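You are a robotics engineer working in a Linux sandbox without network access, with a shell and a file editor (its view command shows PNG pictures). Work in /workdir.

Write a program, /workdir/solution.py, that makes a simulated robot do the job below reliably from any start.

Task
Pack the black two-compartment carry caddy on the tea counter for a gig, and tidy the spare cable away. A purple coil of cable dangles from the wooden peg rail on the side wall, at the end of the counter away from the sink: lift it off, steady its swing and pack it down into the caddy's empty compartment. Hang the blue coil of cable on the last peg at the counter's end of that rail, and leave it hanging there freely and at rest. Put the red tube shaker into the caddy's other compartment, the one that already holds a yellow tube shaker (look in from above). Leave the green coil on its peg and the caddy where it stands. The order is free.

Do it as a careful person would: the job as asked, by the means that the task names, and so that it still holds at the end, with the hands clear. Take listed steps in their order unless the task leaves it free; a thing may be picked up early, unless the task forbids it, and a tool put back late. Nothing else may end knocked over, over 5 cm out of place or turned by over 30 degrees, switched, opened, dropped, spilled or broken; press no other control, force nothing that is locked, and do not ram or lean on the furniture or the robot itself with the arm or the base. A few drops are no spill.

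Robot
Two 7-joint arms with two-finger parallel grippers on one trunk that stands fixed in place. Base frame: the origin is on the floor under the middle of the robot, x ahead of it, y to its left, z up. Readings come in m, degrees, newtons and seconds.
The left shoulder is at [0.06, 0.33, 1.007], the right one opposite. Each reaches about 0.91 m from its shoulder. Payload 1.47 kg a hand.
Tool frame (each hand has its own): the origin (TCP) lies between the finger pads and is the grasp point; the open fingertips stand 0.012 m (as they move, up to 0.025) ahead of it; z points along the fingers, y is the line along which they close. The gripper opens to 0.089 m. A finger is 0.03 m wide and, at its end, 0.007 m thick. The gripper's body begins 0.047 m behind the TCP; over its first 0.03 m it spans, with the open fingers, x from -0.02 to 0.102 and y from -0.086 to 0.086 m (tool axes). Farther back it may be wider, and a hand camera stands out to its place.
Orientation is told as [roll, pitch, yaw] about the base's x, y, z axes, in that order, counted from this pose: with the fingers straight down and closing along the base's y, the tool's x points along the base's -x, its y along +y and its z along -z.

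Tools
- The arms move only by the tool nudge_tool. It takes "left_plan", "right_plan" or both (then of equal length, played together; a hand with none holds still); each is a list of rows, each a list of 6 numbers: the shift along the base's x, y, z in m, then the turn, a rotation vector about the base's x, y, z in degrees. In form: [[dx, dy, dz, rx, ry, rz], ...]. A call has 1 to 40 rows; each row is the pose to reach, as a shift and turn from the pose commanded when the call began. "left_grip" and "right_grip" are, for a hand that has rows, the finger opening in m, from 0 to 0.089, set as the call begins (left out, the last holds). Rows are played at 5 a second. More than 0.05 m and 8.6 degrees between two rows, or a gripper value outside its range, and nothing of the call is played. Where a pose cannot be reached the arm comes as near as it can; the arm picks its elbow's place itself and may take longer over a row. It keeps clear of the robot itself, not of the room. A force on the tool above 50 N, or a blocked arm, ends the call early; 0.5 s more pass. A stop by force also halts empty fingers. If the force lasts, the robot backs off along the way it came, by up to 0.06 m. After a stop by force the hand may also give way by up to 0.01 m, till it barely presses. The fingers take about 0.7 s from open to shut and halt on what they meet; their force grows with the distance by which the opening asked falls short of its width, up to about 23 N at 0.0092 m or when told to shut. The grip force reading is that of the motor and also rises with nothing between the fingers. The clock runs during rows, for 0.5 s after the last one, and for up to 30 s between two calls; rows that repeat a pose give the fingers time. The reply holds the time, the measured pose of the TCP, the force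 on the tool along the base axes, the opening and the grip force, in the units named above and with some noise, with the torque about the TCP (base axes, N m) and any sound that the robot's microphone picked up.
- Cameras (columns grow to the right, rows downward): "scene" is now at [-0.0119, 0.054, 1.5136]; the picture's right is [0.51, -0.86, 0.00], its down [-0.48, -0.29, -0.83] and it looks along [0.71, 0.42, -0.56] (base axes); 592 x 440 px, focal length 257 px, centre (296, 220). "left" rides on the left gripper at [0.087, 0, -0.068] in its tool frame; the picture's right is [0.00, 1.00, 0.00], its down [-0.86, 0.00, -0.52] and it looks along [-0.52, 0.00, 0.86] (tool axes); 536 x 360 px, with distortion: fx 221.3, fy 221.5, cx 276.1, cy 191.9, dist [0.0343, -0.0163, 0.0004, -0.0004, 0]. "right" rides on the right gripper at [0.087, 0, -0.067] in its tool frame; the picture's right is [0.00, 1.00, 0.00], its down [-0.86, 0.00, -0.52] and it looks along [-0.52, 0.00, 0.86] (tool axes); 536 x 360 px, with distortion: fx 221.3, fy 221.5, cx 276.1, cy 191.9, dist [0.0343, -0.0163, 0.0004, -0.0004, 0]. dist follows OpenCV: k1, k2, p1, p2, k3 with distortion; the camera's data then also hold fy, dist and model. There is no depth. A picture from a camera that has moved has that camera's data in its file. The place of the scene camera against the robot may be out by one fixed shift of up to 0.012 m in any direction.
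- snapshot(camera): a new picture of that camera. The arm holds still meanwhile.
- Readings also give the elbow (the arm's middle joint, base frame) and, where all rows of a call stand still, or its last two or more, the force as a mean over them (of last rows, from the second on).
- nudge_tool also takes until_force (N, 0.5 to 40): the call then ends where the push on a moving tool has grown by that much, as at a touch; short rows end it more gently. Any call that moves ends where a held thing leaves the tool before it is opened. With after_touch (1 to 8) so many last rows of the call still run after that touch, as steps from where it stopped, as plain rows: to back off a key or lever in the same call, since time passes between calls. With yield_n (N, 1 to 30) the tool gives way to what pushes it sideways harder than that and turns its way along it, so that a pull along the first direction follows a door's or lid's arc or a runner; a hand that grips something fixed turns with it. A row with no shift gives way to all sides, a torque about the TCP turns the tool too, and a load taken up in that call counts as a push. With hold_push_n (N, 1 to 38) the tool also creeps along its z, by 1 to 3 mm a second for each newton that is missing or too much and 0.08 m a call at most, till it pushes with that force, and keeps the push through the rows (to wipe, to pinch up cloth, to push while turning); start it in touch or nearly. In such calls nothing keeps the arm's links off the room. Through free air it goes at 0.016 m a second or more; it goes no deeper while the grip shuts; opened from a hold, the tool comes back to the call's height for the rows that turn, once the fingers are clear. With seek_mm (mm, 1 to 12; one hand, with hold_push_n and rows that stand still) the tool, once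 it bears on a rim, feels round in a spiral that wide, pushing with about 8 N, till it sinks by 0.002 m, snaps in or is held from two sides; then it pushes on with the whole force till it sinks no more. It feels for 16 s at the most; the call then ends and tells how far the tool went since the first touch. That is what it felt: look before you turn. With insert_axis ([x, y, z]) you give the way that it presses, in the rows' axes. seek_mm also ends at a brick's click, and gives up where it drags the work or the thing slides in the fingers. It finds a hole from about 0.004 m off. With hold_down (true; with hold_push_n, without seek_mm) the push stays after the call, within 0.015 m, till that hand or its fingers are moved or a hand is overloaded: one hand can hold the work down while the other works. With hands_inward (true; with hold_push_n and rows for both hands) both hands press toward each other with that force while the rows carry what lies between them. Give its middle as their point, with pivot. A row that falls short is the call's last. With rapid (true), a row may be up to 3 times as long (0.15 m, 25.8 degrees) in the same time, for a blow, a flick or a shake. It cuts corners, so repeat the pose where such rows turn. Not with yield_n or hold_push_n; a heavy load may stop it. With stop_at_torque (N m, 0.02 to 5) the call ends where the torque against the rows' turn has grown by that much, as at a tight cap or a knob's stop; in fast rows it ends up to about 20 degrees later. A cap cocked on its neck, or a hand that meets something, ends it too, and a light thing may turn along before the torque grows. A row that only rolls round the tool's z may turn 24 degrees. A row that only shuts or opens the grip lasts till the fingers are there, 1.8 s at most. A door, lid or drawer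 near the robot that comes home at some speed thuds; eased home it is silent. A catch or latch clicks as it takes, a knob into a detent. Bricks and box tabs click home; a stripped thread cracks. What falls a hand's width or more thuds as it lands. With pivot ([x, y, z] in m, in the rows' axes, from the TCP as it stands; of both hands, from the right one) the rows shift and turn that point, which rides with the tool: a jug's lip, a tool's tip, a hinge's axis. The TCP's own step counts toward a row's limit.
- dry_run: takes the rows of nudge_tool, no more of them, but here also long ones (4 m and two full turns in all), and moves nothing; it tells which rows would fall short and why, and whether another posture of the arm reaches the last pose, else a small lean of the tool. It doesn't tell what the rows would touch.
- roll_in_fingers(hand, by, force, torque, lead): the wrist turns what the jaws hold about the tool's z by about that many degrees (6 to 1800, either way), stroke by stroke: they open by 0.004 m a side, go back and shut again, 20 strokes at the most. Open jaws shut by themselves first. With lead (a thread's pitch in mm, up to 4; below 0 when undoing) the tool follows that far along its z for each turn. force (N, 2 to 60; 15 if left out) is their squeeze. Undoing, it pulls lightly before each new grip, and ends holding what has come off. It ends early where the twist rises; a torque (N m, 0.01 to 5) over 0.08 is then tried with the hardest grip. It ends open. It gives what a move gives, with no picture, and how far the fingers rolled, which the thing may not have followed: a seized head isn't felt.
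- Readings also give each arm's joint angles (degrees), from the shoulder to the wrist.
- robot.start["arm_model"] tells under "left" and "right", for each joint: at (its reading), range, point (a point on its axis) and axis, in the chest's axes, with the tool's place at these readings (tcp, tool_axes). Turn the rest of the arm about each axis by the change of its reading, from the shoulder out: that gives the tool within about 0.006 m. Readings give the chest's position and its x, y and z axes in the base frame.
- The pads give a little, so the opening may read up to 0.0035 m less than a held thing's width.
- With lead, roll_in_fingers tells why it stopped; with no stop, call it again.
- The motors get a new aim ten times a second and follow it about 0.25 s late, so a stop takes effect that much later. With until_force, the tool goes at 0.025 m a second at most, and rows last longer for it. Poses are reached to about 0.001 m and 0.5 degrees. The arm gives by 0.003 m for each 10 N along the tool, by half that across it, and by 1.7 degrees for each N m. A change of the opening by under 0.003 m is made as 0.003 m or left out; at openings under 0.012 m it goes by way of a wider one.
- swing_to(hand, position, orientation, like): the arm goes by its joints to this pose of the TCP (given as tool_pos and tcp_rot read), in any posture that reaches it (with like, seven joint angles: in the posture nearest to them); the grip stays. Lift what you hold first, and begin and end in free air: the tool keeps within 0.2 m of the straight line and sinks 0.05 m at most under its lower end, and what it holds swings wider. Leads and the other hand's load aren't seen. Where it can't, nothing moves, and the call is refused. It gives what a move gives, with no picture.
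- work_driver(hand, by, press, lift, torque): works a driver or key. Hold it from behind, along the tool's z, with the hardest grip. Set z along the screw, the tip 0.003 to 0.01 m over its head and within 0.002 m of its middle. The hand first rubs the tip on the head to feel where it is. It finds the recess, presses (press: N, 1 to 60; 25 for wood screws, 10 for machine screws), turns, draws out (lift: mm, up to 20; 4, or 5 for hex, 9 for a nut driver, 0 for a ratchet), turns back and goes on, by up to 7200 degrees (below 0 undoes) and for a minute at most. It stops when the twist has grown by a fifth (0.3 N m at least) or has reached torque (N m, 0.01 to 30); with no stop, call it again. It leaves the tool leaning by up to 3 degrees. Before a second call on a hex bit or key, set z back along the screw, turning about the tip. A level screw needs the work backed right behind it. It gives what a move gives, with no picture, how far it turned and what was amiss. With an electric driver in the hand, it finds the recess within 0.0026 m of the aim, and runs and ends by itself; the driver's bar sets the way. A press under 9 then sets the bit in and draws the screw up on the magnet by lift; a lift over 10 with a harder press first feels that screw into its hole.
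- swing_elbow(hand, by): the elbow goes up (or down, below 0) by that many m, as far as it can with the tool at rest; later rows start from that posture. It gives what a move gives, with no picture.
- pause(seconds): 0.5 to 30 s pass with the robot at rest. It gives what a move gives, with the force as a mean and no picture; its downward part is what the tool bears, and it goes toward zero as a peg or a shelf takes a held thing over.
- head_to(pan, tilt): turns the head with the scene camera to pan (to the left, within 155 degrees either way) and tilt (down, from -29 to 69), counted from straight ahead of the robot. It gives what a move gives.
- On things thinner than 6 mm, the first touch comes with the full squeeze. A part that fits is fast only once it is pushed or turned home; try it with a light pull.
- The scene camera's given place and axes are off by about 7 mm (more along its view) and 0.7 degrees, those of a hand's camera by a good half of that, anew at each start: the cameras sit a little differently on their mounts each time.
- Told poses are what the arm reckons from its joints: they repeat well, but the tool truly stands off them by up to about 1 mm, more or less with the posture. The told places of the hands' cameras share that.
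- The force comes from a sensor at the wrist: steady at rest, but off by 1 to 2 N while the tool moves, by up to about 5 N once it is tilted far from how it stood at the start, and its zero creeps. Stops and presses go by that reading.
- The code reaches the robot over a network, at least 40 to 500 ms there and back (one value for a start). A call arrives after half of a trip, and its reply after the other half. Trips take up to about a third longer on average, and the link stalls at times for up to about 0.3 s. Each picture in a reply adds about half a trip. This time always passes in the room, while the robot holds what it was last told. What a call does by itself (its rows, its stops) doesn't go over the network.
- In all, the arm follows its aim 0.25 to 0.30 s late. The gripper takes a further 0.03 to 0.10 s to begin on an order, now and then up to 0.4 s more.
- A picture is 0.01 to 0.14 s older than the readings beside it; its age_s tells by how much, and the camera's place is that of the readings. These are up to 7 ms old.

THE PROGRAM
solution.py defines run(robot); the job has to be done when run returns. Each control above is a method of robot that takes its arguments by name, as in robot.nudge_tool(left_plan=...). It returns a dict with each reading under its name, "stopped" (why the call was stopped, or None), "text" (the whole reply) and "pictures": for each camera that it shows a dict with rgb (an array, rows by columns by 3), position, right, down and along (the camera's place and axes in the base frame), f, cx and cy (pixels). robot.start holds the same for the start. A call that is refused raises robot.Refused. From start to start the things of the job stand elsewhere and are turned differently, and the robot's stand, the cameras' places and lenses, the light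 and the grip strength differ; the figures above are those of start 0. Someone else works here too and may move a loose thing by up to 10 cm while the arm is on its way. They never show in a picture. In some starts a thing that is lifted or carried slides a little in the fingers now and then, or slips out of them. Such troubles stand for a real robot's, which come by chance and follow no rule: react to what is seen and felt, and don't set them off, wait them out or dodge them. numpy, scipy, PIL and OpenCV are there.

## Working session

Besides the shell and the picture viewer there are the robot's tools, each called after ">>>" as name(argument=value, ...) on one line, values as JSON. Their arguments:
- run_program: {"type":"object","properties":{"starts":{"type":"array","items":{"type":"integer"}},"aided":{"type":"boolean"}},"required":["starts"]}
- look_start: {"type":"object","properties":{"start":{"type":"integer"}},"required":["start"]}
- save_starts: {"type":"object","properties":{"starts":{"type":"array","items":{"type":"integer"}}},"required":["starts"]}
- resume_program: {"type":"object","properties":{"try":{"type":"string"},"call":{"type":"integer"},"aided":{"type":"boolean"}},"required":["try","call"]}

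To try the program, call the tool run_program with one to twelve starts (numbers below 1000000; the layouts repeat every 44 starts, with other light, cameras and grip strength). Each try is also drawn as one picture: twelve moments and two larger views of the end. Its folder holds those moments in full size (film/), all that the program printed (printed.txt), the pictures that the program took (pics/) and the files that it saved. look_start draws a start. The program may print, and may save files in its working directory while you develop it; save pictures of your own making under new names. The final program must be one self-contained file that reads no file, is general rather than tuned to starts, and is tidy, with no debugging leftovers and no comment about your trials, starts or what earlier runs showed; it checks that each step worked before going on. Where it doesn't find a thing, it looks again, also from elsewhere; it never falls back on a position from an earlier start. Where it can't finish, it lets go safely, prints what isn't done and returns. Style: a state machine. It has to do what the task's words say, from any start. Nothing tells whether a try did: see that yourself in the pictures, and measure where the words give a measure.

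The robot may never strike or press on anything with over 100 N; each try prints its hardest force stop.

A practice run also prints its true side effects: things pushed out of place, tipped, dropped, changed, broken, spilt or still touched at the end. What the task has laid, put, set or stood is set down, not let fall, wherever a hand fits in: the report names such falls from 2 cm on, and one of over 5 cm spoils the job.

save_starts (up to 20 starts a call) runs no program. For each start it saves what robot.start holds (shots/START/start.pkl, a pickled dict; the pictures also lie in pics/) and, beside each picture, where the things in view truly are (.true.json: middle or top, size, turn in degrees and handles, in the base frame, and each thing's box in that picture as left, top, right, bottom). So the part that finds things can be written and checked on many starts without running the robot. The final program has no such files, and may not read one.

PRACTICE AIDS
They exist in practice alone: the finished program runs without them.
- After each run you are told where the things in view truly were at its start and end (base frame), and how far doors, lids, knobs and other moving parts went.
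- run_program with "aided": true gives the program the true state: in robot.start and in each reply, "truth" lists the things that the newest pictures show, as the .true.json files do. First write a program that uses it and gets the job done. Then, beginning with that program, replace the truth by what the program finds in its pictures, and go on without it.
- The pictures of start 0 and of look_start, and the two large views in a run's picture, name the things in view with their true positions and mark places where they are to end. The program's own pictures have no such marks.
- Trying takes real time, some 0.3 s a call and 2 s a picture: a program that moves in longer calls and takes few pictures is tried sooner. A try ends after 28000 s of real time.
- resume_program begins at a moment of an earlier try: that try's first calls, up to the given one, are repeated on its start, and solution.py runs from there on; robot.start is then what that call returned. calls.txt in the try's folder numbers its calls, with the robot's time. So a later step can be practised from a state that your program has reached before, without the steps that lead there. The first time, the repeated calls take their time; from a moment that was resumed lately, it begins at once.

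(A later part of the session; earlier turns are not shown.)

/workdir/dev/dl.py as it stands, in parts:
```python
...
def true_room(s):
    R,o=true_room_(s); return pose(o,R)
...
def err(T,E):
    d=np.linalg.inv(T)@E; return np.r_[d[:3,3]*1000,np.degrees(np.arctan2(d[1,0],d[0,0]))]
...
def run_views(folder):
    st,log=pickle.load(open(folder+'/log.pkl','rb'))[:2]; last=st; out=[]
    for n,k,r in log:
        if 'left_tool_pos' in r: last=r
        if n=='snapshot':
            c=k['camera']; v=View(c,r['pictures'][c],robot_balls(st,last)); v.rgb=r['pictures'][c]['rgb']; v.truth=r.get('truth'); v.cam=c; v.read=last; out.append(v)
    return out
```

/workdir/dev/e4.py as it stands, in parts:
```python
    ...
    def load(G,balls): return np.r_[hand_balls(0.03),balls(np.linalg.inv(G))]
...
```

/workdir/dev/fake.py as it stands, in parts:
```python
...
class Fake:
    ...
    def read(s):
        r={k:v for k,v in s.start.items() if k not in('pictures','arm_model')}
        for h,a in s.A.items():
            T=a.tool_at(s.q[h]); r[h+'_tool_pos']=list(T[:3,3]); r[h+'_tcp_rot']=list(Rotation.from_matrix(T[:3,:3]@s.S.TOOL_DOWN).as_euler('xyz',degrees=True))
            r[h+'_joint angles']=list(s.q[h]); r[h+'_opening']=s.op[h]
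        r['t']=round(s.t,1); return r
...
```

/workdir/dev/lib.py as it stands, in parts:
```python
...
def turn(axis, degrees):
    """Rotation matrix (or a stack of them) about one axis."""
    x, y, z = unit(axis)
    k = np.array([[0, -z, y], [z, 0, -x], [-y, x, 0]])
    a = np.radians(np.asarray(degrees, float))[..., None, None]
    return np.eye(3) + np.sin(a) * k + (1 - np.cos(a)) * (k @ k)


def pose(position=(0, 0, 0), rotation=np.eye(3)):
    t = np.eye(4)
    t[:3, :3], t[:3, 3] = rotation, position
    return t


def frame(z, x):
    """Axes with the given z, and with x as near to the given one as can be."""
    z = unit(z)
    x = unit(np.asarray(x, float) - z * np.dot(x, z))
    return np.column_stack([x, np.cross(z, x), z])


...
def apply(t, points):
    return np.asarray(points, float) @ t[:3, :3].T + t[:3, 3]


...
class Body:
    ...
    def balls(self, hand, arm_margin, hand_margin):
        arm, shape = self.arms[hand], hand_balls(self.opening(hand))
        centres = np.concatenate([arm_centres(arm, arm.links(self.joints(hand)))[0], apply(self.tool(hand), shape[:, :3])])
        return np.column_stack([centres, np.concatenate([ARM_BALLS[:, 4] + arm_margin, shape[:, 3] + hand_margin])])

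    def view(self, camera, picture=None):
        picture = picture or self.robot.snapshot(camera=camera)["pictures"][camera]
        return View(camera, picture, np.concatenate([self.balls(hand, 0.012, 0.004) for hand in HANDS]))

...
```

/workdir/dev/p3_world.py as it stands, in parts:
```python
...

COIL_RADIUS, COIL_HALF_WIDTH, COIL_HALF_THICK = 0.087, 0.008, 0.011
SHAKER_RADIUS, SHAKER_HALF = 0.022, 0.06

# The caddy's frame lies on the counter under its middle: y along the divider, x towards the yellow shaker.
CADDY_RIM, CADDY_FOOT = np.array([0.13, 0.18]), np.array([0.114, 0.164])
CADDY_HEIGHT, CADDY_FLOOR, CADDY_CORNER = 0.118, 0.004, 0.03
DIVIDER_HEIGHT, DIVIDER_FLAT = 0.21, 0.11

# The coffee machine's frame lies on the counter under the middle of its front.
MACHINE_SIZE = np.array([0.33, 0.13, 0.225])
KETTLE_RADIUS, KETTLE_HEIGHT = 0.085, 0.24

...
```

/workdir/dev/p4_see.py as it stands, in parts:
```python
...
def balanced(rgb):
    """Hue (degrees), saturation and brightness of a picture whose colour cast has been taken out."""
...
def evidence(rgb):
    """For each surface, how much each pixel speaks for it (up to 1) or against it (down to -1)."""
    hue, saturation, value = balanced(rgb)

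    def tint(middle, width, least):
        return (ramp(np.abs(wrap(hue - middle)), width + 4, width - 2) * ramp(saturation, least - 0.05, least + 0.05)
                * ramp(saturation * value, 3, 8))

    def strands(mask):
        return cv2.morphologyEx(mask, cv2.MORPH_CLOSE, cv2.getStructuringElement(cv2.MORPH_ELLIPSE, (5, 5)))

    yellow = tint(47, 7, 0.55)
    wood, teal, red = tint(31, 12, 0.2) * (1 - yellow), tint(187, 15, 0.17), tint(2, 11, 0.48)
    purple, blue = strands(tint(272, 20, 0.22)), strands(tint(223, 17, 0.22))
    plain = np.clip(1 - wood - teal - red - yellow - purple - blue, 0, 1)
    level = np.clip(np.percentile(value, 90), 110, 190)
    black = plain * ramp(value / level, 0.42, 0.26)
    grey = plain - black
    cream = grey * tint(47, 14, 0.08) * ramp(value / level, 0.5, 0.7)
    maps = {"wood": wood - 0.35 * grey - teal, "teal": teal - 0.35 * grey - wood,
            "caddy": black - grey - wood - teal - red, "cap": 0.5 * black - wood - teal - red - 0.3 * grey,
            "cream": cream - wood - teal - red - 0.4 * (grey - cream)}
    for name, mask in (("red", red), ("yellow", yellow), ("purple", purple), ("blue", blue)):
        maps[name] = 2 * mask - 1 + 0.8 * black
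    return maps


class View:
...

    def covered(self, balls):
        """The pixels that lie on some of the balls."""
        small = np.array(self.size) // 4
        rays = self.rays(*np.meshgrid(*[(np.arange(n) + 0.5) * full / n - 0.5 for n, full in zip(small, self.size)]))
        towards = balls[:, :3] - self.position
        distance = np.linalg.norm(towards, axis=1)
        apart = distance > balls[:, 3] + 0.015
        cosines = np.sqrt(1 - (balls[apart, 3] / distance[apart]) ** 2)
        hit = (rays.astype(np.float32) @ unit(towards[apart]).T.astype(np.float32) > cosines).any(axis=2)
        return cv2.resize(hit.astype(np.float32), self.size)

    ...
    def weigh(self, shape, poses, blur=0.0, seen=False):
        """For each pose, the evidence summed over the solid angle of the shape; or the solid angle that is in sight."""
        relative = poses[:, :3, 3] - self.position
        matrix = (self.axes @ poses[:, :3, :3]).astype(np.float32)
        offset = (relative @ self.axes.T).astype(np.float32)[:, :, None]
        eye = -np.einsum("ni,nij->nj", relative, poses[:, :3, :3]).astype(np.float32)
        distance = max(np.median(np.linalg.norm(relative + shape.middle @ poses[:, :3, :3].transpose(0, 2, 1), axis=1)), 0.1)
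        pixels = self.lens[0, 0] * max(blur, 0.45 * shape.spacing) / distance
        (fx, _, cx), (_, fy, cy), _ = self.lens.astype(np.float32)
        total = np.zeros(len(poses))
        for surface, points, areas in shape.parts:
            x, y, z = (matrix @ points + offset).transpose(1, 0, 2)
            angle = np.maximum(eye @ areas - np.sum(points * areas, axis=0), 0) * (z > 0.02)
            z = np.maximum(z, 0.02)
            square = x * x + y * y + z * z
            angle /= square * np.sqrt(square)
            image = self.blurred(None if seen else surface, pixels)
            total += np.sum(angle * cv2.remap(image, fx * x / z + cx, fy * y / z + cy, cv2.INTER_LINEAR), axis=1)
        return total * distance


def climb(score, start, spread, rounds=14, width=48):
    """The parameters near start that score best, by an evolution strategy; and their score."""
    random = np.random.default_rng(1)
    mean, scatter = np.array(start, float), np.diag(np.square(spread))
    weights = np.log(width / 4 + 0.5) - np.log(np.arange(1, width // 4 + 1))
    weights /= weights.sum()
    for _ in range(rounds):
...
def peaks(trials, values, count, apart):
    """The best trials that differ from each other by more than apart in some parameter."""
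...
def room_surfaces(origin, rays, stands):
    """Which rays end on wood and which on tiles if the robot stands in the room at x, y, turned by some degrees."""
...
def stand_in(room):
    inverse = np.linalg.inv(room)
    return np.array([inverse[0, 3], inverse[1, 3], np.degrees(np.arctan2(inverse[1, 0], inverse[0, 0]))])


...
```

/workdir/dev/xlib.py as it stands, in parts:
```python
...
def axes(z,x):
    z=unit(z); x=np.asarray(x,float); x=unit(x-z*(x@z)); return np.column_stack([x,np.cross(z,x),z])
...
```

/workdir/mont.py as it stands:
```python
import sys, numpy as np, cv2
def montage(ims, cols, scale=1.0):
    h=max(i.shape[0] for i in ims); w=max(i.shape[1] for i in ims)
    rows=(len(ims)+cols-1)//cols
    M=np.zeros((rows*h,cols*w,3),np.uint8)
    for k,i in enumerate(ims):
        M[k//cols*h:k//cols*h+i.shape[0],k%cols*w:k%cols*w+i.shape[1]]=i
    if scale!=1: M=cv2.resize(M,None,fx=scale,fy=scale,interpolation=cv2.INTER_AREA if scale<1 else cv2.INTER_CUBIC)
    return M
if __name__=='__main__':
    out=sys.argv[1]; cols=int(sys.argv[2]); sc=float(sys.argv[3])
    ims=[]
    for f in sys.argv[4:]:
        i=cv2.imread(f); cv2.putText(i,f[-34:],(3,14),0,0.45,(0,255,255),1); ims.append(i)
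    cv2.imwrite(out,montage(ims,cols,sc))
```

>>> run_program(starts=[0,5,7,9,12,17,28,31], aided=true)

```text
start 0: the program ran to its end; ended at 23 s after 8 calls; force stops 0; side effects: none; picture: runs/010_start0/film.png
truly, at the start (base frame, m): coiled cable middle [0.37, 0.546, 1.297], turned 0.0 degrees; coiled cable middle [0.58, 0.401, 0.921], turned 180.0 degrees; right cable peg top [0.37, 0.505, 1.374], turned 0.0 degrees; tube shaker middle [0.737, 0.42, 0.97], turned 24.0 degrees; carry caddy middle [0.583, 0.091, 1.015], turned 90.0 degrees
truly, at the end (base frame, m): coiled cable middle [0.37, 0.546, 1.297], turned 0.0 degrees; caddy top [0.525, 0.091, 0.914], turned 90.0 degrees; coiled cable middle [0.58, 0.401, 0.921], turned 180.0 degrees; tube shaker middle [0.737, 0.42, 0.97], turned 24.0 degrees; caddy top [0.642, 0.091, 0.914], turned 90.0 degrees; coffee machine pod lever middle [0.785, 0.211, 1.145], turned to -0.0 degrees (shut 0.0, open 95.0); carry caddy middle [0.583, 0.091, 1.015], turned 90.0 degrees; kettle switch middle [0.801, 0.414, 0.948], turned to -0.0 degrees (shut 0.0, open 14.0); kettle lid middle [0.899, 0.466, 1.125], turned to -0.0 degrees (shut 0.0, open 82.0); coffee machine middle [0.878, 0.211, 1.022], turned -90.0 degrees; kettle middle [0.898, 0.438, 1.024], turned -90.0 degrees
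truly, parts that move: coffee machine pod lever turns from 0 (shut) to 95 (open) degrees: -0 at the start, -0 to -0 on the way, -0 at the end; kettle switch turns from 0 (shut) to 14 (open) degrees: -0 at the start, -0 to -0 on the way, -0 at the end; kettle lid turns from 0 (shut) to 82 (open) degrees: -0 at the start, -0 to -0 on the way, -0 at the end
[-0.3632079  -0.51189525  0.47976697] 0.7948275
[(np.float64(0.51), 'left'), (np.float64(0.6), 'right')]
[-0.36505047 -0.51014718  0.43480747] 0.83893627
[(np.float64(0.56), 'left'), (np.float64(9.83), 'right')]
[-0.36556556 -0.51347485  0.51134339] 0.8409896

start 5: the program ran to its end; ended at 25 s after 10 calls; force stops 0; side effects: none; picture: runs/010_start5/film.png
truly, at the start (base frame, m): coiled cable middle [0.42, 0.496, 1.297], turned 0.0 degrees; coiled cable middle [0.62, 0.265, 0.921], turned 180.0 degrees; tube shaker middle [0.859, 0.248, 0.97], turned 147.0 degrees; tube shaker middle [0.57, 0.063, 0.974], turned 176.0 degrees
truly, at the end (base frame, m): coiled cable middle [0.42, 0.496, 1.297], turned 0.0 degrees; caddy top [0.703, -0.081, 0.914], turned -94.0 degrees; coiled cable middle [0.62, 0.265, 0.921], turned 180.0 degrees; right cable peg top [0.42, 0.455, 1.374], turned 0.0 degrees; tube shaker middle [0.859, 0.248, 0.97], turned 147.0 degrees; caddy top [0.587, -0.073, 0.914], turned -94.0 degrees; coffee machine pod lever middle [0.876, 0.13, 1.145], turned to -0.0 degrees (shut 0.0, open 95.0); tube shaker middle [0.57, 0.063, 0.974], turned 176.0 degrees; kettle switch middle [0.892, 0.333, 0.948], turned to -0.0 degrees (shut 0.0, open 14.0); kettle lid middle [0.99, 0.385, 1.125], turned to -0.0 degrees (shut 0.0, open 82.0); carry caddy middle [0.645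, -0.077, 1.015], turned -94.0 degrees
truly, parts that move: coffee machine pod lever turns from 0 (shut) to 95 (open) degrees: -0 at the start, -0 to -0 on the way, -0 at the end; kettle switch turns from 0 (shut) to 14 (open) degrees: -0 at the start, -0 to -0 on the way, -0 at the end; kettle lid turns from 0 (shut) to 82 (open) degrees: -0 at the start, -0 to -0 on the way, -0 at the end
[-0.41644632 -0.45007085 -0.45933842] 0.8533039
[(np.float64(0.57), 'left'), (np.float64(0.6), 'right')]
[-0.41825622 -0.45046753 -0.32878617] 0.8728537
[(np.float64(0.56), 'left'), (np.float64(9.81), 'right')]
[-0.42008558 -0.45457734  0.00669407] 0.86647004

start 7: the program ran to its end; ended at 17 s after 9 calls; force stops 0; side effects: none; picture: runs/010_start7/film.png
truly, at the start (base frame, m): coiled cable middle [0.648, 0.054, 1.297], turned -45.0 degrees; caddy top [0.357, -0.456, 0.914], turned 45.0 degrees; coiled cable middle [0.665, -0.247, 0.921], turned -138.0 degrees; right cable peg top [0.619, 0.025, 1.374], turned -45.0 degrees; tube shaker middle [0.808, -0.315, 0.97], turned -25.0 degrees; carry caddy middle [0.398, -0.497, 1.015], turned 45.0 degrees; coiled cable middle [0.323, 0.379, 1.297], turned -45.0 degrees; coffee machine pod lever middle [0.626, -0.556, 1.145], turned to -0.0 degrees (shut 0.0, open 95.0); tube shaker middle [0.363, -0.652, 0.974], turned -45.0 degrees
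truly, at the end (base frame, m): coiled cable middle [0.648, 0.054, 1.297], turned -45.0 degrees; coiled cable middle [0.665, -0.247, 0.921], turned -138.0 degrees; right cable peg top [0.619, 0.025, 1.374], turned -45.0 degrees; tube shaker middle [0.808, -0.315, 0.97], turned -25.0 degrees; coffee machine pod lever middle [0.626, -0.556, 1.145], turned to -0.0 degrees (shut 0.0, open 95.0); coiled cable middle [0.323, 0.379, 1.297], turned -45.0 degrees; kettle lid middle [0.886, -0.455, 1.125], turned to -0.0 degrees (shut 0.0, open 82.0); kettle switch middle [0.781, -0.424, 0.948], turned to -0.0 degrees (shut 0.0, open 14.0); carry caddy middle [0.398, -0.497, 1.015], turned 45.0 degrees; kettle middle [0.866, -0.475, 1.024], turned -135.0 degrees
truly, parts that move: coffee machine pod lever turns from 0 (shut) to 95 (open) degrees: -0 at the start, -0 to -0 on the way, -0 at the end; coffee machine brew button slides from 0 (shut) to 2 (open) mm: -0 at the start, -0 to -0 on the way, -0 at the end; kettle lid turns from 0 (shut) to 82 (open) degrees: -0 at the start, -0 to -0 on the way, -0 at the end; kettle switch turns from 0 (shut) to 14 (open) degrees: -0 at the start, -0 to -0 on the way, -0 at the end
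[-0.42086686 -0.44217978 44.85462264] 0.60097754
[(np.float64(9.76), 'left'), (np.float64(0.36), 'right')]
[-0.41453498 -0.44385894 44.86637764] 0.6645241
[(np.float64(0.79), 'left'), (np.float64(0.55), 'right')]
[-0.41469603 -0.44462108 44.89165492] 0.7082434

start 9: the program ran to its end; ended at 29 s after 8 calls; force stops 0; side effects: none; picture: runs/010_start9/film.png
truly, at the start (base frame, m): coiled cable middle [0.86, 0.337, 1.297], turned -45.0 degrees; caddy top [0.599, -0.143, 0.914], turned 45.0 degrees; coiled cable middle [0.906, 0.073, 0.921], turned -32.0 degrees; right cable peg top [0.831, 0.308, 1.374], turned -45.0 degrees; tube shaker middle [1.034, -0.043, 0.97], turned -40.0 degrees; tube shaker middle [0.605, -0.338, 0.974], turned -45.0 degrees; carry caddy middle [0.641, -0.184, 1.015], turned 45.0 degrees
truly, at the end (base frame, m): coiled cable middle [0.86, 0.337, 1.297], turned -45.0 degrees; caddy top [0.599, -0.143, 0.914], turned 45.0 degrees; coiled cable middle [0.906, 0.073, 0.921], turned -32.0 degrees; tube shaker middle [1.034, -0.043, 0.97], turned -40.0 degrees; caddy top [0.682, -0.225, 0.914], turned 45.0 degrees; carry caddy middle [0.641, -0.184, 1.015], turned 45.0 degrees; coffee machine pod lever middle [0.868, -0.242, 1.145], turned to -0.0 degrees (shut 0.0, open 95.0); tube shaker middle [0.605, -0.338, 0.974], turned -45.0 degrees; kettle switch middle [1.023, -0.11, 0.948], turned to -0.0 degrees (shut 0.0, open 14.0); kettle lid middle [1.129, -0.142, 1.125], turned to -0.0 degrees (shut 0.0, open 82.0)
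truly, parts that move: coffee machine pod lever turns from 0 (shut) to 95 (open) degrees: -0 at the start, -0 to -0 on the way, -0 at the end; kettle switch turns from 0 (shut) to 14 (open) degrees: -0 at the start, -0 to -0 on the way, -0 at the end; kettle lid turns from 0 (shut) to 82 (open) degrees: -0 at the start, -0 to -0 on the way, -0 at the end
[-0.36867089 -0.79819357 44.82903162] 0.82803935
[(np.float64(0.81), 'left'), (np.float64(0.55), 'right')]
[-0.36967747 -0.80290612 45.13249698] 0.8222341
[(np.float64(0.93), 'left'), (np.float64(9.51), 'right')]
[-0.36897365 -0.81063811 44.9483718 ] 0.8192368

start 12: the program ran to its end; ended at 21 s after 9 calls; force stops 0; side effects: none; picture: runs/010_start12/film.png
truly, at the start (base frame, m): coiled cable middle [0.42, 0.496, 1.297], turned 0.0 degrees; coiled cable middle [0.666, 0.373, 0.921], turned -166.0 degrees; tube shaker middle [0.83, 0.001, 0.97], turned 94.0 degrees
truly, at the end (base frame, m): coiled cable middle [0.42, 0.496, 1.297], turned 0.0 degrees; caddy top [0.575, -0.014, 0.914], turned 90.0 degrees; coiled cable middle [0.666, 0.373, 0.921], turned -166.0 degrees; right cable peg top [0.42, 0.455, 1.374], turned 0.0 degrees; tube shaker middle [0.83, 0.001, 0.97], turned 94.0 degrees; caddy top [0.692, -0.014, 0.914], turned 90.0 degrees; coffee machine pod lever middle [0.835, 0.106, 1.145], turned to -0.0 degrees (shut 0.0, open 95.0); carry caddy middle [0.633, -0.014, 1.015], turned 90.0 degrees; kettle switch middle [0.851, 0.309, 0.948], turned to -0.0 degrees (shut 0.0, open 14.0); coffee machine middle [0.928, 0.106, 1.022], turned -90.0 degrees; kettle middle [0.948, 0.333, 1.024], turned -90.0 degrees
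truly, parts that move: coffee machine pod lever turns from 0 (shut) to 95 (open) degrees: -0 at the start, -0 to -0 on the way, -0 at the end; kettle switch turns from 0 (shut) to 14 (open) degrees: -0 at the start, -0 to -0 on the way, -0 at the end
[-0.41993437 -0.45477011 -0.43030054] 0.83522505
[(np.float64(0.57), 'left'), (np.float64(0.6), 'right')]
[-0.42142235 -0.44987722 -0.34134695] 0.8473979
[(np.float64(0.56), 'left'), (np.float64(9.81), 'right')]
[-0.42223341 -0.45121367 -0.28275189] 0.8316782

start 17: the program ran to its end; ended at 24 s after 9 calls; force stops 0; side effects: none; picture: runs/010_start17/film.png
truly, at the start (base frame, m): coiled cable middle [0.42, 0.496, 1.297], turned 0.0 degrees; caddy top [0.666, -0.011, 0.914], turned 1.0 degrees; coiled cable middle [0.616, 0.33, 0.921], turned -3.0 degrees; tube shaker middle [0.637, 0.163, 0.97], turned 112.0 degrees; caddy top [0.668, -0.128, 0.914], turned 1.0 degrees; tube shaker middle [0.535, -0.156, 0.974], turned -89.0 degrees
truly, at the end (base frame, m): coiled cable middle [0.42, 0.496, 1.297], turned 0.0 degrees; caddy top [0.666, -0.011, 0.914], turned 1.0 degrees; coiled cable middle [0.616, 0.33, 0.921], turned -3.0 degrees; right cable peg top [0.42, 0.455, 1.374], turned 0.0 degrees; tube shaker middle [0.637, 0.163, 0.97], turned 112.0 degrees; caddy top [0.668, -0.128, 0.914], turned 1.0 degrees; coffee machine pod lever middle [0.835, 0.162, 1.145], turned to -0.0 degrees (shut 0.0, open 95.0); tube shaker middle [0.535, -0.156, 0.974], turned -89.0 degrees; kettle switch middle [0.851, 0.365, 0.948], turned to -0.0 degrees (shut 0.0, open 14.0); coffee machine middle [0.928, 0.162, 1.022], turned -90.0 degrees; carry caddy middle [0.667, -0.069, 1.015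], turned 1.0 degrees
truly, parts that move: coffee machine pod lever turns from 0 (shut) to 95 (open) degrees: -0 at the start, -0 to -0 on the way, -0 at the end; kettle switch turns from 0 (shut) to 14 (open) degrees: -0 at the start, -0 to -0 on the way, -0 at the end; kettle lid turns from 0 (shut) to 82 (open) degrees: -0 at the start, -0 to -0 on the way, -0 at the end
[-0.41435192 -0.45111213 -0.38159987] 0.83668125
[(np.float64(0.57), 'left'), (np.float64(0.6), 'right')]
[-0.41444198 -0.45095454 -0.31840781] 0.83647895
[(np.float64(0.55), 'left'), (np.float64(9.81), 'right')]
[-0.41677736 -0.45437022 -0.1170671 ] 0.8436692

start 28: the program ran to its end; ended at 21 s after 8 calls; force stops 0; side effects: none; picture: runs/010_start28/film.png
truly, at the start (base frame, m): coiled cable middle [0.648, 0.054, 1.297], turned -45.0 degrees; caddy top [0.364, -0.449, 0.914], turned 45.0 degrees; coiled cable middle [0.612, -0.253, 0.921], turned -53.0 degrees; right cable peg top [0.619, 0.025, 1.374], turned -45.0 degrees; tube shaker middle [0.702, -0.452, 0.97], turned -50.0 degrees; coiled cable middle [0.323, 0.379, 1.297], turned -45.0 degrees; carry caddy middle [0.405, -0.49, 1.015], turned 45.0 degrees; coffee machine pod lever middle [0.633, -0.549, 1.145], turned to -0.0 degrees (shut 0.0, open 95.0); tube shaker middle [0.37, -0.645, 0.974], turned -45.0 degrees
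truly, at the end (base frame, m): coiled cable middle [0.648, 0.054, 1.297], turned -45.0 degrees; caddy top [0.364, -0.449, 0.914], turned 45.0 degrees; coiled cable middle [0.612, -0.253, 0.921], turned -53.0 degrees; right cable peg top [0.619, 0.025, 1.374], turned -45.0 degrees; tube shaker middle [0.702, -0.452, 0.97], turned -50.0 degrees; coiled cable middle [0.323, 0.379, 1.297], turned -45.0 degrees; coffee machine pod lever middle [0.633, -0.549, 1.145], turned to -0.0 degrees (shut 0.0, open 95.0); carry caddy middle [0.405, -0.49, 1.015], turned 45.0 degrees; kettle switch middle [0.788, -0.416, 0.948], turned to -0.0 degrees (shut 0.0, open 14.0)
truly, parts that move: coffee machine pod lever turns from 0 (shut) to 95 (open) degrees: -0 at the start, -0 to -0 on the way, -0 at the end; kettle switch turns from 0 (shut) to 14 (open) degrees: -0 at the start, -0 to -0 on the way, -0 at the end; kettle lid turns from 0 (shut) to 82 (open) degrees: -0 at the start, -0 to -0 on the way, -0 at the end
[-0.44347388 -0.39794657 40.73402368] 0.80913925
[(np.float64(9.82), 'left'), (np.float64(0.38), 'right')]
[-0.41947823 -0.44267977 44.54798516] 0.8314329
[(np.float64(0.84), 'left'), (np.float64(0.56), 'right')]
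[-0.42134589 -0.45627971 44.79720013] 0.8161623

start 31: the program ran to its end; ended at 17 s after 8 calls; force stops 0; side effects: none; picture: runs/010_start31/film.png
truly, at the start (base frame, m): coiled cable middle [0.446, -0.37, 1.297], turned -90.0 degrees; coiled cable middle [0.367, -0.589, 0.921], turned 180.0 degrees; right cable peg top [0.405, -0.37, 1.374], turned -90.0 degrees; tube shaker middle [0.344, -0.758, 0.97], turned 59.0 degrees; coffee machine pod lever middle [0.128, -0.785, 1.145], turned to -0.0 degrees (shut 0.0, open 95.0); coffee machine brew button middle [0.128, -0.898, 1.137], slid to -0.0 (shut 0.0, open 0.002); coiled cable middle [0.446, 0.09, 1.297], turned -90.0 degrees; coffee machine middle [0.128, -0.878, 1.022], turned 180.0 degrees; kettle lid middle [0.383, -0.899, 1.125], turned to -0.0 degrees (shut 0.0, open 82.0); kettle switch middle [0.331, -0.801, 0.948], turned to -0.0 degrees (shut 0.0, open 14.0); carry caddy middle [0.008, -0.583, 1.015], turned 0.0 degrees; kettle middle [0.355, -0.898, 1.024], turned 180.0 degrees; mug middle [0.12, -0.99, 1.467], turned -155.0 degrees; tube shaker middle [-0.126, -0.667, 0.974], turned -90.0 degrees; mug middle [-0.03, -0.99, 1.467], turned -120.0 degrees; kettle base middle [0.386, -0.898, 0.921], turned 180.0 degrees
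truly, at the end (base frame, m): coiled cable middle [0.446, -0.37, 1.297], turned -90.0 degrees; coiled cable middle [0.367, -0.589, 0.921], turned 180.0 degrees; right cable peg top [0.405, -0.37, 1.374], turned -90.0 degrees; tube shaker middle [0.344, -0.758, 0.97], turned 59.0 degrees; caddy top [0.008, -0.642, 0.914], turned 0.0 degrees; coiled cable middle [0.446, 0.09, 1.297], turned -90.0 degrees; coffee machine pod lever middle [0.128, -0.785, 1.145], turned to -0.0 degrees (shut 0.0, open 95.0); carry caddy middle [0.008, -0.583, 1.015], turned 0.0 degrees; kettle switch middle [0.331, -0.801, 0.948], turned to -0.0 degrees (shut 0.0, open 14.0); coffee machine middle [0.128, -0.878, 1.022], turned 180.0 degrees
truly, parts that move: coffee machine pod lever turns from 0 (shut) to 95 (open) degrees: -0 at the start, -0 to -0 on the way, -0 at the end; coffee machine brew button slides from 0 (shut) to 2 (open) mm: -0 at the start, -0 to -0 on the way, -0 at the end; kettle lid turns from 0 (shut) to 82 (open) degrees: -0 at the start, -0 to -0 on the way, -0 at the end; kettle switch turns from 0 (shut) to 14 (open) degrees: -0 at the start, -0 to -0 on the way, -0 at the end
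[-0.3583237  -0.42979491 91.13081423] 0.7838398
[(np.float64(10.04), 'left'), (np.float64(0.39), 'right')]
[-0.36993489 -0.41327623 90.13761433] 0.8240602
[(np.float64(10.06), 'left'), (np.float64(0.58), 'right')]
[-0.37019489 -0.41300258 90.12517212] 0.81943136
```

```bash
cd /workdir; python3 mont.py /tmp/m.png 3 0.9 $(for s in 0 7 12 17 31 9; do ls runs/010_start$s/pics/*.png | grep -v '000_\|scene'; done); cd dev; python3 - <<'E'
from dl import *
for s in (0,5,7,9,12,17,28,31):
    st,log=pickle.load(open(f'../runs/010_start{s}/log.pkl','rb')); inv=np.linalg.inv(true_room(s)); D={}
    for n,k,r in log:
        for t in r.get('truth',[]):
            if t['name'] in('kettle','coffee machine','kettle lid','kettle base','kettle switch','coffee machine pod lever'): D[t['name']]=(np.round(apply(inv,t['centre']),3).tolist(),t.get('size') if s==31 else '')
    print(s,D)
E
```

```text
0 {'coffee machine pod lever': ([0.415, -0.294, 1.145], ''), 'coffee machine': ([0.508, -0.294, 1.022], ''), 'kettle switch': ([0.431, -0.091, 0.948], ''), 'kettle lid': ([0.529, -0.039, 1.125], ''), 'kettle': ([0.528, -0.067, 1.024], '')}
5 {'coffee machine pod lever': ([0.456, -0.325, 1.145], ''), 'kettle switch': ([0.472, -0.122, 0.948], ''), 'kettle lid': ([0.57, -0.07, 1.125], '')}
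7 {'coffee machine pod lever': ([0.416, -0.406, 1.145], ''), 'coffee machine': ([0.508, -0.405, 1.022], ''), 'kettle lid': ([0.528, -0.151, 1.125], ''), 'kettle switch': ([0.432, -0.203, 0.948], ''), 'kettle': ([0.528, -0.179, 1.024], '')}
9 {'coffee machine pod lever': ([0.415, -0.363, 1.145], ''), 'kettle switch': ([0.431, -0.16, 0.948], ''), 'kettle lid': ([0.529, -0.107, 1.125], '')}
12 {'coffee machine pod lever': ([0.415, -0.349, 1.145], ''), 'coffee machine': ([0.508, -0.349, 1.022], ''), 'kettle switch': ([0.431, -0.146, 0.948], ''), 'kettle': ([0.528, -0.122, 1.024], '')}
17 {'coffee machine pod lever': ([0.415, -0.293, 1.145], ''), 'coffee machine': ([0.508, -0.293, 1.022], ''), 'kettle switch': ([0.431, -0.09, 0.948], ''), 'kettle lid': ([0.529, -0.038, 1.125], '')}
28 {'coffee machine pod lever': ([0.416, -0.396, 1.145], ''), 'coffee machine': ([0.508, -0.395, 1.022], ''), 'kettle switch': ([0.431, -0.192, 0.948], ''), 'kettle lid': ([0.528, -0.141, 1.125], '')}
31 {'coffee machine pod lever': ([0.415, -0.277, 1.145], None), 'coffee machine': ([0.508, -0.277, 1.022], [0.13, 0.33, 0.225]), 'kettle lid': ([0.529, -0.022, 1.125], None), 'kettle switch': ([0.431, -0.074, 0.948], None)}
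```

View /tmp/m.png

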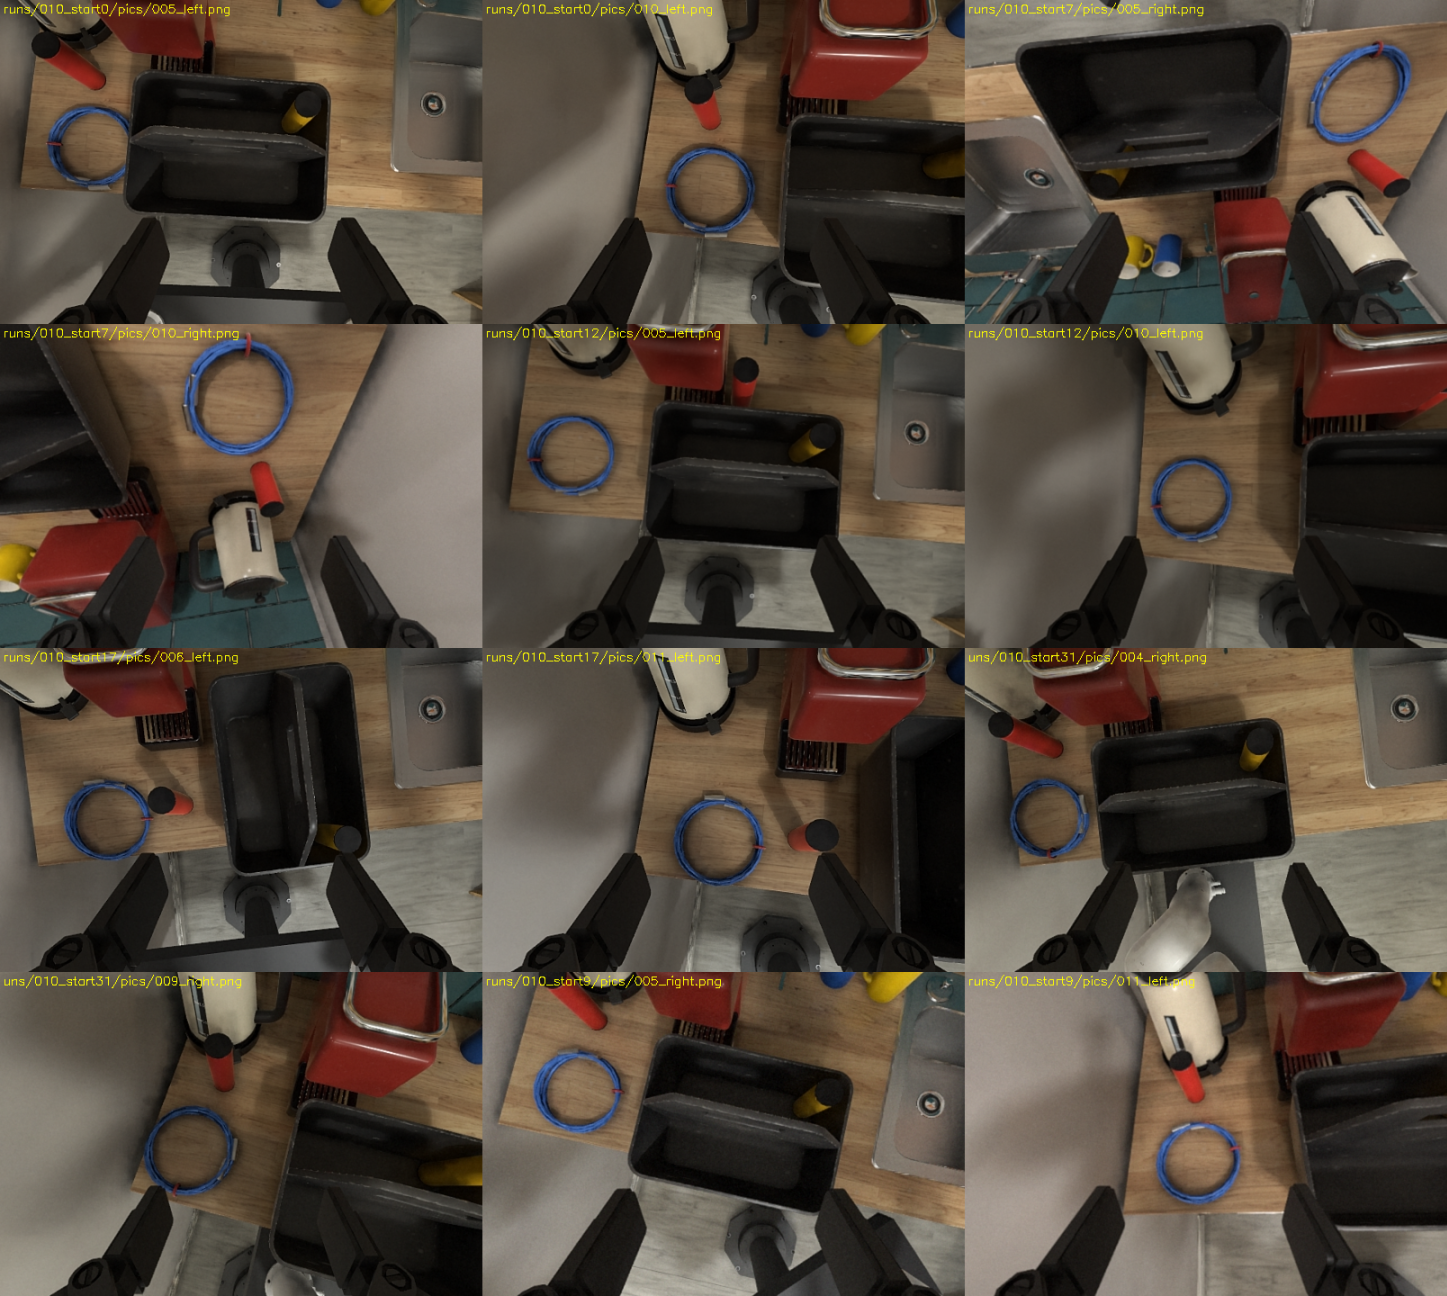

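```bash
cd /workdir/dev; python3 - <<'E'
s=open('p4_see.py').read()
s=s.replace('''            "caddy": black - grey - wood - teal - red, "cap": 0.5 * black - wood - teal - red - 0.3 * grey,
''','''            "caddy": plain - wood - teal - red, "dark": black - grey, "cap": 0.5 * black - wood - teal - red - 0.3 * grey,
''')
s=s.replace('''    def covered(self, balls):
        """The pixels that lie on some of the balls."""
        small = np.array(self.size) // 4
        rays = self.rays(*np.meshgrid(*[(np.arange(n) + 0.5) * full / n - 0.5 for n, full in zip(small, self.size)]))
''','''    def coarse_rays(self, every):
        return self.rays(*np.meshgrid(*[(np.arange(n // every) + 0.5) * n / (n // every) - 0.5 for n in self.size]))

    def set_room(self, room):
        """The caddy shows by what it hides of the wood and the tiles; elsewhere only by being dark."""
        rays = self.coarse_rays(2)
        on_wood, on_tiles = room_surfaces(self.position, rays.reshape(-1, 3).T, stand_in(room)[None])
        known = cv2.erode(np.float32(on_wood | on_tiles).reshape(rays.shape[:2]), np.ones((3, 3)))
        known = cv2.resize(known, self.size)
        self.maps["caddy"] = known * self.maps["foreign"] + (1 - known) * np.minimum(self.maps["foreign"], 0.4 * self.maps["dark"])
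        self.cache = {}

    def covered(self, balls):
        """The pixels that lie on some of the balls."""
        rays = self.coarse_rays(4)
''').replace('"caddy": plain - wood','"foreign": plain - wood')
s+='''

def outline(half_x, half_y, corner, height, count, shift=0.0):
    """Evenly spaced points round a level rectangle with rounded corners, the first one repeated at the end."""
    angles = np.radians(np.concatenate([np.linspace(k, k + 90, 9) for k in (0, 90, 180, 270)] + [[360]]))
    signs = np.repeat([[1, 1], [-1, 1], [-1, -1], [1, -1], [1, 1]], [9, 9, 9, 9, 1], axis=0)
    dense = signs * [half_x - corner, half_y - corner] + corner * np.column_stack([np.cos(angles), np.sin(angles)])
    run = np.concatenate([[0], np.cumsum(np.linalg.norm(np.diff(dense, axis=0), axis=1) + 1e-9)])
    x, y = (np.interp(np.linspace(0, run[-1], count + 1), run, dense[:, k]) for k in (0, 1))
    return np.column_stack([x + shift, y, np.full(count + 1, height)])


class Shape:
    """The surface of a thing as small patches. Each part is a surface's name and its outlines from the bottom up."""

    def __init__(self, spacing, *parts):
        self.spacing, self.parts = spacing, []
        for surface, levels in parts:
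            count = max(12, int(max(4 * (level[0] + level[1]) - 1.7 * level[2] for level in levels) / spacing))
            lines = [outline(*level[:4], count, *level[4:]) for level in levels]
            mesh = np.concatenate([np.linspace(a, b, int(np.ceil(np.linalg.norm(b - a, axis=1).mean() / spacing)), False)
                                   for a, b in zip(lines, lines[1:])] + [lines[-1][None]])
            points = (mesh[1:, 1:] + mesh[1:, :-1] + mesh[:-1, 1:] + mesh[:-1, :-1]) / 4
            areas = np.cross(mesh[1:, 1:] - mesh[:-1, :-1], mesh[1:, :-1] - mesh[:-1, 1:]) / 2
            self.parts.append((surface, np.float32(points.reshape(-1, 3).T), np.float32(areas.reshape(-1, 3).T)))
        self.middle = self.parts[0][1].mean(axis=1)


def round_levels(*profile):
    return [(radius, radius, radius, height) for radius, height in profile]


def coil_shape(colour):
    angles = np.radians(np.arange(0, 361, 45))
    return Shape(0.012, (colour, round_levels(*zip(COIL_RADIUS + COIL_HALF_WIDTH * np.cos(angles), COIL_HALF_THICK * np.sin(angles)))))


def shaker_shape(colour):
    r, neck = SHAKER_RADIUS, SHAKER_HALF - SHAKER_CAP
    return Shape(0.008, (colour, round_levels((0, -SHAKER_HALF), (r, -SHAKER_HALF), (r, neck))),
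                 ("cap", round_levels((CAP_RADIUS, neck), (CAP_RADIUS, SHAKER_HALF), (0, SHAKER_HALF))))


def caddy_shape(spacing):
    tub = [(*CADDY_FOOT, 0.02, 0), (*CADDY_RIM, CADDY_CORNER, CADDY_HEIGHT), (0, CADDY_RIM[1] - CADDY_RIM[0], 0, CADDY_HEIGHT)]
    return Shape(spacing, ("caddy", tub))


def machine_shape():
    half_x, half_y, top = MACHINE_SIZE * [0.5, 0.5, 1]
    return Shape(0.02, ("red", [(half_x - inset / 2, half_y, 0.015, height, inset / 2) for inset, height in MACHINE_FRONT]
                        + [(half_x - half_y, 0, 0, top)]))


def kettle_shape():
    return Shape(0.015, ("cream", round_levels(*KETTLE_PROFILE)))


def varied(base, changes):
    """Poses that are shifted and turned (degrees) from a base pose, in its own axes."""
    out = np.tile(np.eye(4), (len(changes), 1, 1))
    out[:, :3, 3], out[:, :3, :3] = changes[:, :3], Rotation.from_rotvec(changes[:, 3:], degrees=True).as_matrix()
    return base @ out


class Sighting:
    """The pose near a guess at which a shape fits the views best; how well it fits, and how much of it shows."""

    def __init__(self, views, shape, guess, spread):
        spread = np.array(spread, float)
        reach = spread[:3].max()
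        self.pose = guess
        for blur, scale in ((0.6 * reach, 1), (0, 0.3)) if reach > 0.008 else ((0, 1),):
            change, self.score = climb(lambda p: support(views, shape, varied(self.pose, p), blur), np.zeros(6),
                                       scale * spread, 4 + 2 * np.count_nonzero(spread))
            self.pose = varied(self.pose, change[None])[0]
        seen = np.array([view.weigh(shape, self.pose[None], seen=True)[0] for view in views])
        self.fit = self.score / max(seen @ [view.trust for view in views], 1e-6)
        self.shown = max(part / view.whole(shape, self.pose) for part, view in zip(seen, views))


def support(views, shape, poses, blur):
    return sum(view.trust * view.weigh(shape, poses, blur) for view in views)


def search(views, shape, base, changes, spread, count=3):
    """The best sighting of a shape among poses all over some region."""
    spread = np.array(spread, float)
    values = np.concatenate([support(views, shape, varied(base, part), 0.6 * spread[:3].max())
                             for part in np.array_split(changes, len(changes) // 400 + 1)])
    guesses = varied(base, np.array(peaks(changes, values, count, 3 * spread + 1e-6)))
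    return max((Sighting(views, shape, guess, spread) for guess in guesses), key=lambda sighting: sighting.score)
'''
s=s.replace('''        return total * distance
''','''        return total * distance

    def whole(self, shape, place):
        """What weigh would give for the shape's solid angle if nothing of it were hidden."""
        eye = apply(np.linalg.inv(place), self.position)[:, None]
        angle = sum(np.sum(np.maximum(np.sum((eye - points) * areas, axis=0), 0) / np.linalg.norm(eye - points, axis=0) ** 3)
                    for _, points, areas in shape.parts)
        return angle * max(np.linalg.norm(eye[:, 0] - shape.middle), 0.1)
''')
open('p4_see.py','w').write(s)
s=open('p3_world.py').read()
s=s.replace("SHAKER_RADIUS, SHAKER_HALF = 0.022, 0.06","SHAKER_RADIUS, SHAKER_HALF, SHAKER_CAP, CAP_RADIUS = 0.022, 0.06, 0.012, 0.024")
s=s.replace("""# The coffee machine's frame lies on the counter under the middle of its front.""","""# The coffee machine's frame lies on the counter under its middle, and the kettle's under its axis.""")
s=s.replace("KETTLE_RADIUS, KETTLE_HEIGHT = 0.085, 0.24","MACHINE_FRONT = ((0.12, 0), (0.12, 0.12), (0.03, 0.12), (0.03, 0.225))\nKETTLE_PROFILE = ((0.075, 0.025), (0.06, 0.2))\nKETTLE_RADIUS, KETTLE_HEIGHT = 0.085, 0.24")
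open('p3_world.py','w').write(s)
E
cat p1_kin.py p2_plan.py p3_world.py p4_see.py p5_body.py > lib.py
cat >> dl.py <<'E'
def truths(folder,s):
    st,log=pickle.load(open(folder+'/log.pkl','rb'))[:2]; R=true_room(s); D={}
    L=list(st.get('truth',[]))
    for n,k,r in log: L+=r.get('truth',[])
    for t in L:
        c=t.get('centre'); n=t['name']
        if n=='carry caddy': D.setdefault('caddy',pose(np.array(c)*[1,1,0]+0.91*Z,turn(Z,t['yaw']-90)))
        if n=='coffee machine pod lever': D.setdefault('machine',pose(np.array(c)*[1,1,0]+0.91*Z+0.093*R[:3,0],R[:3,:3]))
        if n=='kettle switch': D.setdefault('kettle',pose(np.array(c)*[1,1,0]+0.91*Z+R[:3,:3]@[0.098,0.052,0],R[:3,:3]))
        if n=='tube shaker': D.setdefault('red' if c[2]==0.97 else 'yellow',pose(c))
        if n=='coiled cable' and t['tilt']<10: D.setdefault('blue',pose(c))
    D['purple']=R@pose([0,0.041,1.297],frame(Y,Z))
    return D
E
cat > c5.py <<'E'
from dl import *
D=[]
for s in (0,5,7,9,12,17,28,31):
    f=f'../runs/010_start{s}'; V=[v for v in run_views(f) if v.cam!='scene']
    for v in V: v.set_room(true_room(s))
    D.append((s,V,truths(f,s)))
def calib(name,mk,P,spread,steps=(0.008,0.004,0.002,0.001)):
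    poses=[T[name] for s,V,T in D]
    def tot(): 
        sh=mk(); return sum(support(V,sh,p[None],0)[0] for (s,V,T),p in zip(D,poses))
    def get(n,i): return np.array(getattr(lib,n))[i] if i is not None else getattr(lib,n)
    def put(n,i,v):
        if i is None: setattr(lib,n,v)
        else: t=np.array(getattr(lib,n),float); t[i]=v; setattr(lib,n,t)
    for step in steps:
        best=tot()
        for grp in P:
            grp=grp if isinstance(grp,list) else [grp]
            for sg in (1,-1):
                for _ in range(10):
                    old=[get(*g) for g in grp]
                    for g,v in zip(grp,old): put(*g,round(v+sg*step,4))
                    try: t=tot()
                    except Exception: t=-9
                    if t>best+1e-6: best=t
                    else:
                        for g,v in zip(grp,old): put(*g,v)
                        break
        if step<0.003: poses=[Sighting(V,mk(),p,spread).pose for (s,V,T),p in zip(D,poses)]
    print(name,{g[0]:np.array(getattr(lib,g[0])).tolist() for grp in P for g in (grp if isinstance(grp,list) else [grp])})
    for s,V,T in D:
        g=Sighting(V,mk(),T[name],spread); print('  ',s,err(T[name],g.pose).round(1),round(g.fit,2),round(g.shown,2),end=';')
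    print()
fl=[0.005,0.005,0,0,0,0]
calib('blue',lambda:coil_shape('blue'),[('COIL_RADIUS',None),('COIL_HALF_WIDTH',None),('COIL_HALF_THICK',None)],fl)
calib('red',lambda:shaker_shape('red'),[('SHAKER_RADIUS',None),('SHAKER_CAP',None),('CAP_RADIUS',None)],fl,(0.002,0.001,0.0005))
calib('caddy',lambda:caddy_shape(0.012),[('CADDY_RIM',0),('CADDY_RIM',1),('CADDY_FOOT',0),('CADDY_FOOT',1),('CADDY_CORNER',None)],[0.005,0.005,0,0,0,1])
calib('machine',machine_shape,[[('MACHINE_FRONT',(0,0)),('MACHINE_FRONT',(1,0))],[('MACHINE_FRONT',(2,0)),('MACHINE_FRONT',(3,0))],[('MACHINE_FRONT',(1,1)),('MACHINE_FRONT',(2,1))],('MACHINE_SIZE',1)],fl)
calib('kettle',kettle_shape,[('KETTLE_PROFILE',(i,j)) for i in(0,1) for j in(0,1)],fl)
E
time python3 c5.py
```

```text
blue {'COIL_RADIUS': 0.085, 'COIL_HALF_WIDTH': 0.009, 'COIL_HALF_THICK': 0.01}
   0 [0.8 3.6 0.  0. ] 0.38 1.0;   5 [ 1.4 -1.6  0.   0. ] 0.47 1.0;   7 [-9.  -0.3  0.   0. ] 0.55 1.0;   9 [6.3 5.9 0.  0. ] 0.4 1.0;   12 [ 0.3 -3.7  0.   0. ] 0.41 1.0;   17 [5.  0.8 0.  0. ] 0.49 1.0;   28 [1.1 0.7 0.  0. ] 0.42 1.0;   31 [ 0.7 -0.4  0.   0. ] 0.48 1.0;
red {'SHAKER_RADIUS': 0.0235, 'SHAKER_CAP': -0.0045, 'CAP_RADIUS': 0.021}
   0 [2.3 4.9 0.  0. ] 0.68 1.0;   5 [-2.3 -2.4  0.   0. ] 0.66 1.0;   7 [-9.5 -0.5  0.   0. ] 0.73 1.0;   9 [14.2  3.3  0.   0. ] 0.72 1.0;   12 [ 7.7 -3.6  0.   0. ] 0.54 1.0;   17 [ 5.3 -0.4  0.   0. ] 0.48 1.0;   28 [ 3.9 -6.1  0.   0. ] 0.66 1.0;   31 [-0.5  0.6  0.   0. ] 0.66 1.0;
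caddy {'CADDY_RIM': [0.128, 0.18], 'CADDY_FOOT': [-0.036, 0.07], 'CADDY_CORNER': 0.038}
   0 [ 3.4  3.3  0.  -0.9] 0.82 1.0;   5 [-0.7 -2.6  0.  -0.7] 0.84 0.98;   7 [-3.5 -5.2  0.  -1.6] 0.87 1.0;   9 [ 6.   7.2  0.  -0.2] 0.85 0.98;   12 [ 2.6 -0.2  0.  -0.5] 0.83 0.99;   17 [-0.2  9.2 -0.  -0.1] 0.86 1.0;   28 [ 6.7 -2.1  0.  -0.4] 0.83 0.97;   31 [-1.2  4.2 -0.  -1.1] 0.77 0.98;
machine {'MACHINE_FRONT': [[0.095, 0.0], [0.095, 0.132], [0.014, 0.132], [0.014, 0.225]], 'MACHINE_SIZE': [0.33, 0.137, 0.225]}
   0 [0.3 3.8 0.  0. ] 0.51 0.64;   5 [-4.6  5.8  0.   0. ] 0.59 0.57;   7 [-8.2 -2.9  0.   0. ] 0.61 0.86;   9 [5.8 1.4 0.  0. ] 0.56 0.65;   12 [ 0.9 -5.1  0.   0. ] 0.55 0.48;   17 [9.2 0.1 0.  0. ] 0.48 0.63;   28 [7.8 0.3 0.  0. ] 0.66 0.6;   31 [-4.1 -3.2  0.   0. ] 0.48 0.77;
kettle {'KETTLE_PROFILE': [[0.047, 0.004], [0.06, 0.194]]}
   0 [-4.1 31.3  0.   0. ] -0.17 0.82;   5 [221.7 -69.1   0.    0. ] 0.0 0.0;   7 [-13.3  -3.1   0.    0. ] 0.35 1.0;   9 [ 8.1 -1.6  0.   0. ] 0.14 1.0;   12 [-15.4  22.4   0.    0. ] 0.08 0.91;   17 [23.6 50.2  0.   0. ] 0.08 0.61;   28 [ 2.9 18.   0.   0. ] 0.15 0.98;   31 [ 7.6 34.8  0.   0. ] 0.28 0.63;
real	0m17.829s
user	0m16.196s
sys	0m1.392s
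```

```bash
cd /workdir/dev; sed -i 's/^COIL_RADIUS, COIL_HALF_WIDTH, COIL_HALF_THICK = .*/COIL_RADIUS, COIL_HALF_WIDTH, COIL_HALF_THICK = 0.086, 0.009, 0.011/; s/^SHAKER_RADIUS, SHAKER_HALF, SHAKER_CAP, CAP_RADIUS = .*/SHAKER_RADIUS, SHAKER_HALF, SHAKER_CAP = 0.0235, 0.06, 0.004/; s/^MACHINE_FRONT = .*/MACHINE_FRONT = ((0.095, 0), (0.095, 0.132), (0.014, 0.132), (0.014, 0.225))/; s/^MACHINE_SIZE = .*/MACHINE_SIZE = np.array([0.33, 0.135, 0.225])/' p3_world.py; sed -i 's/CAP_RADIUS/r/g' p4_see.py; cat p1_kin.py p2_plan.py p3_world.py p4_see.py p5_body.py > lib.py
cat > c6.py <<'E'
from dl import *
ims=[]
for s in (0,5,12,31):
    f=f'../runs/010_start{s}'; V=run_views(f); v=V[2]; v.set_room(true_room(s))
    ims.append(v.rgb[...,::-1])
    for n in('cream','caddy','red'): ims.append(cv2.cvtColor(np.uint8(127.5+127*np.clip(v.maps[n]*v.free,-1,1)),cv2.COLOR_GRAY2BGR))
    T=truths(f,s); H,S,Vv=balanced(v.rgb); q=v.axes@(apply(T['kettle'],[-0.06,-0.03,0.08])-v.position); u=(v.lens@q/q[2]).astype(int); print(u,H[u[1],u[0]],S[u[1],u[0]],Vv[u[1],u[0]],np.percentile(Vv,90))
cv2.imwrite('/tmp/m.png',montage(ims,4,0.6))
E
python3 c6.py
```

```text
[244  60   1] 72.86958 0.04520231 153.72444 126.985115
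[265  40   1] 96.18115 0.03459191 174.44522 138.06291
[265  59   1] 64.96867 0.06932367 131.8137 111.389565
[252  57   1] 48.81854 0.09176486 138.08864 131.76181
```

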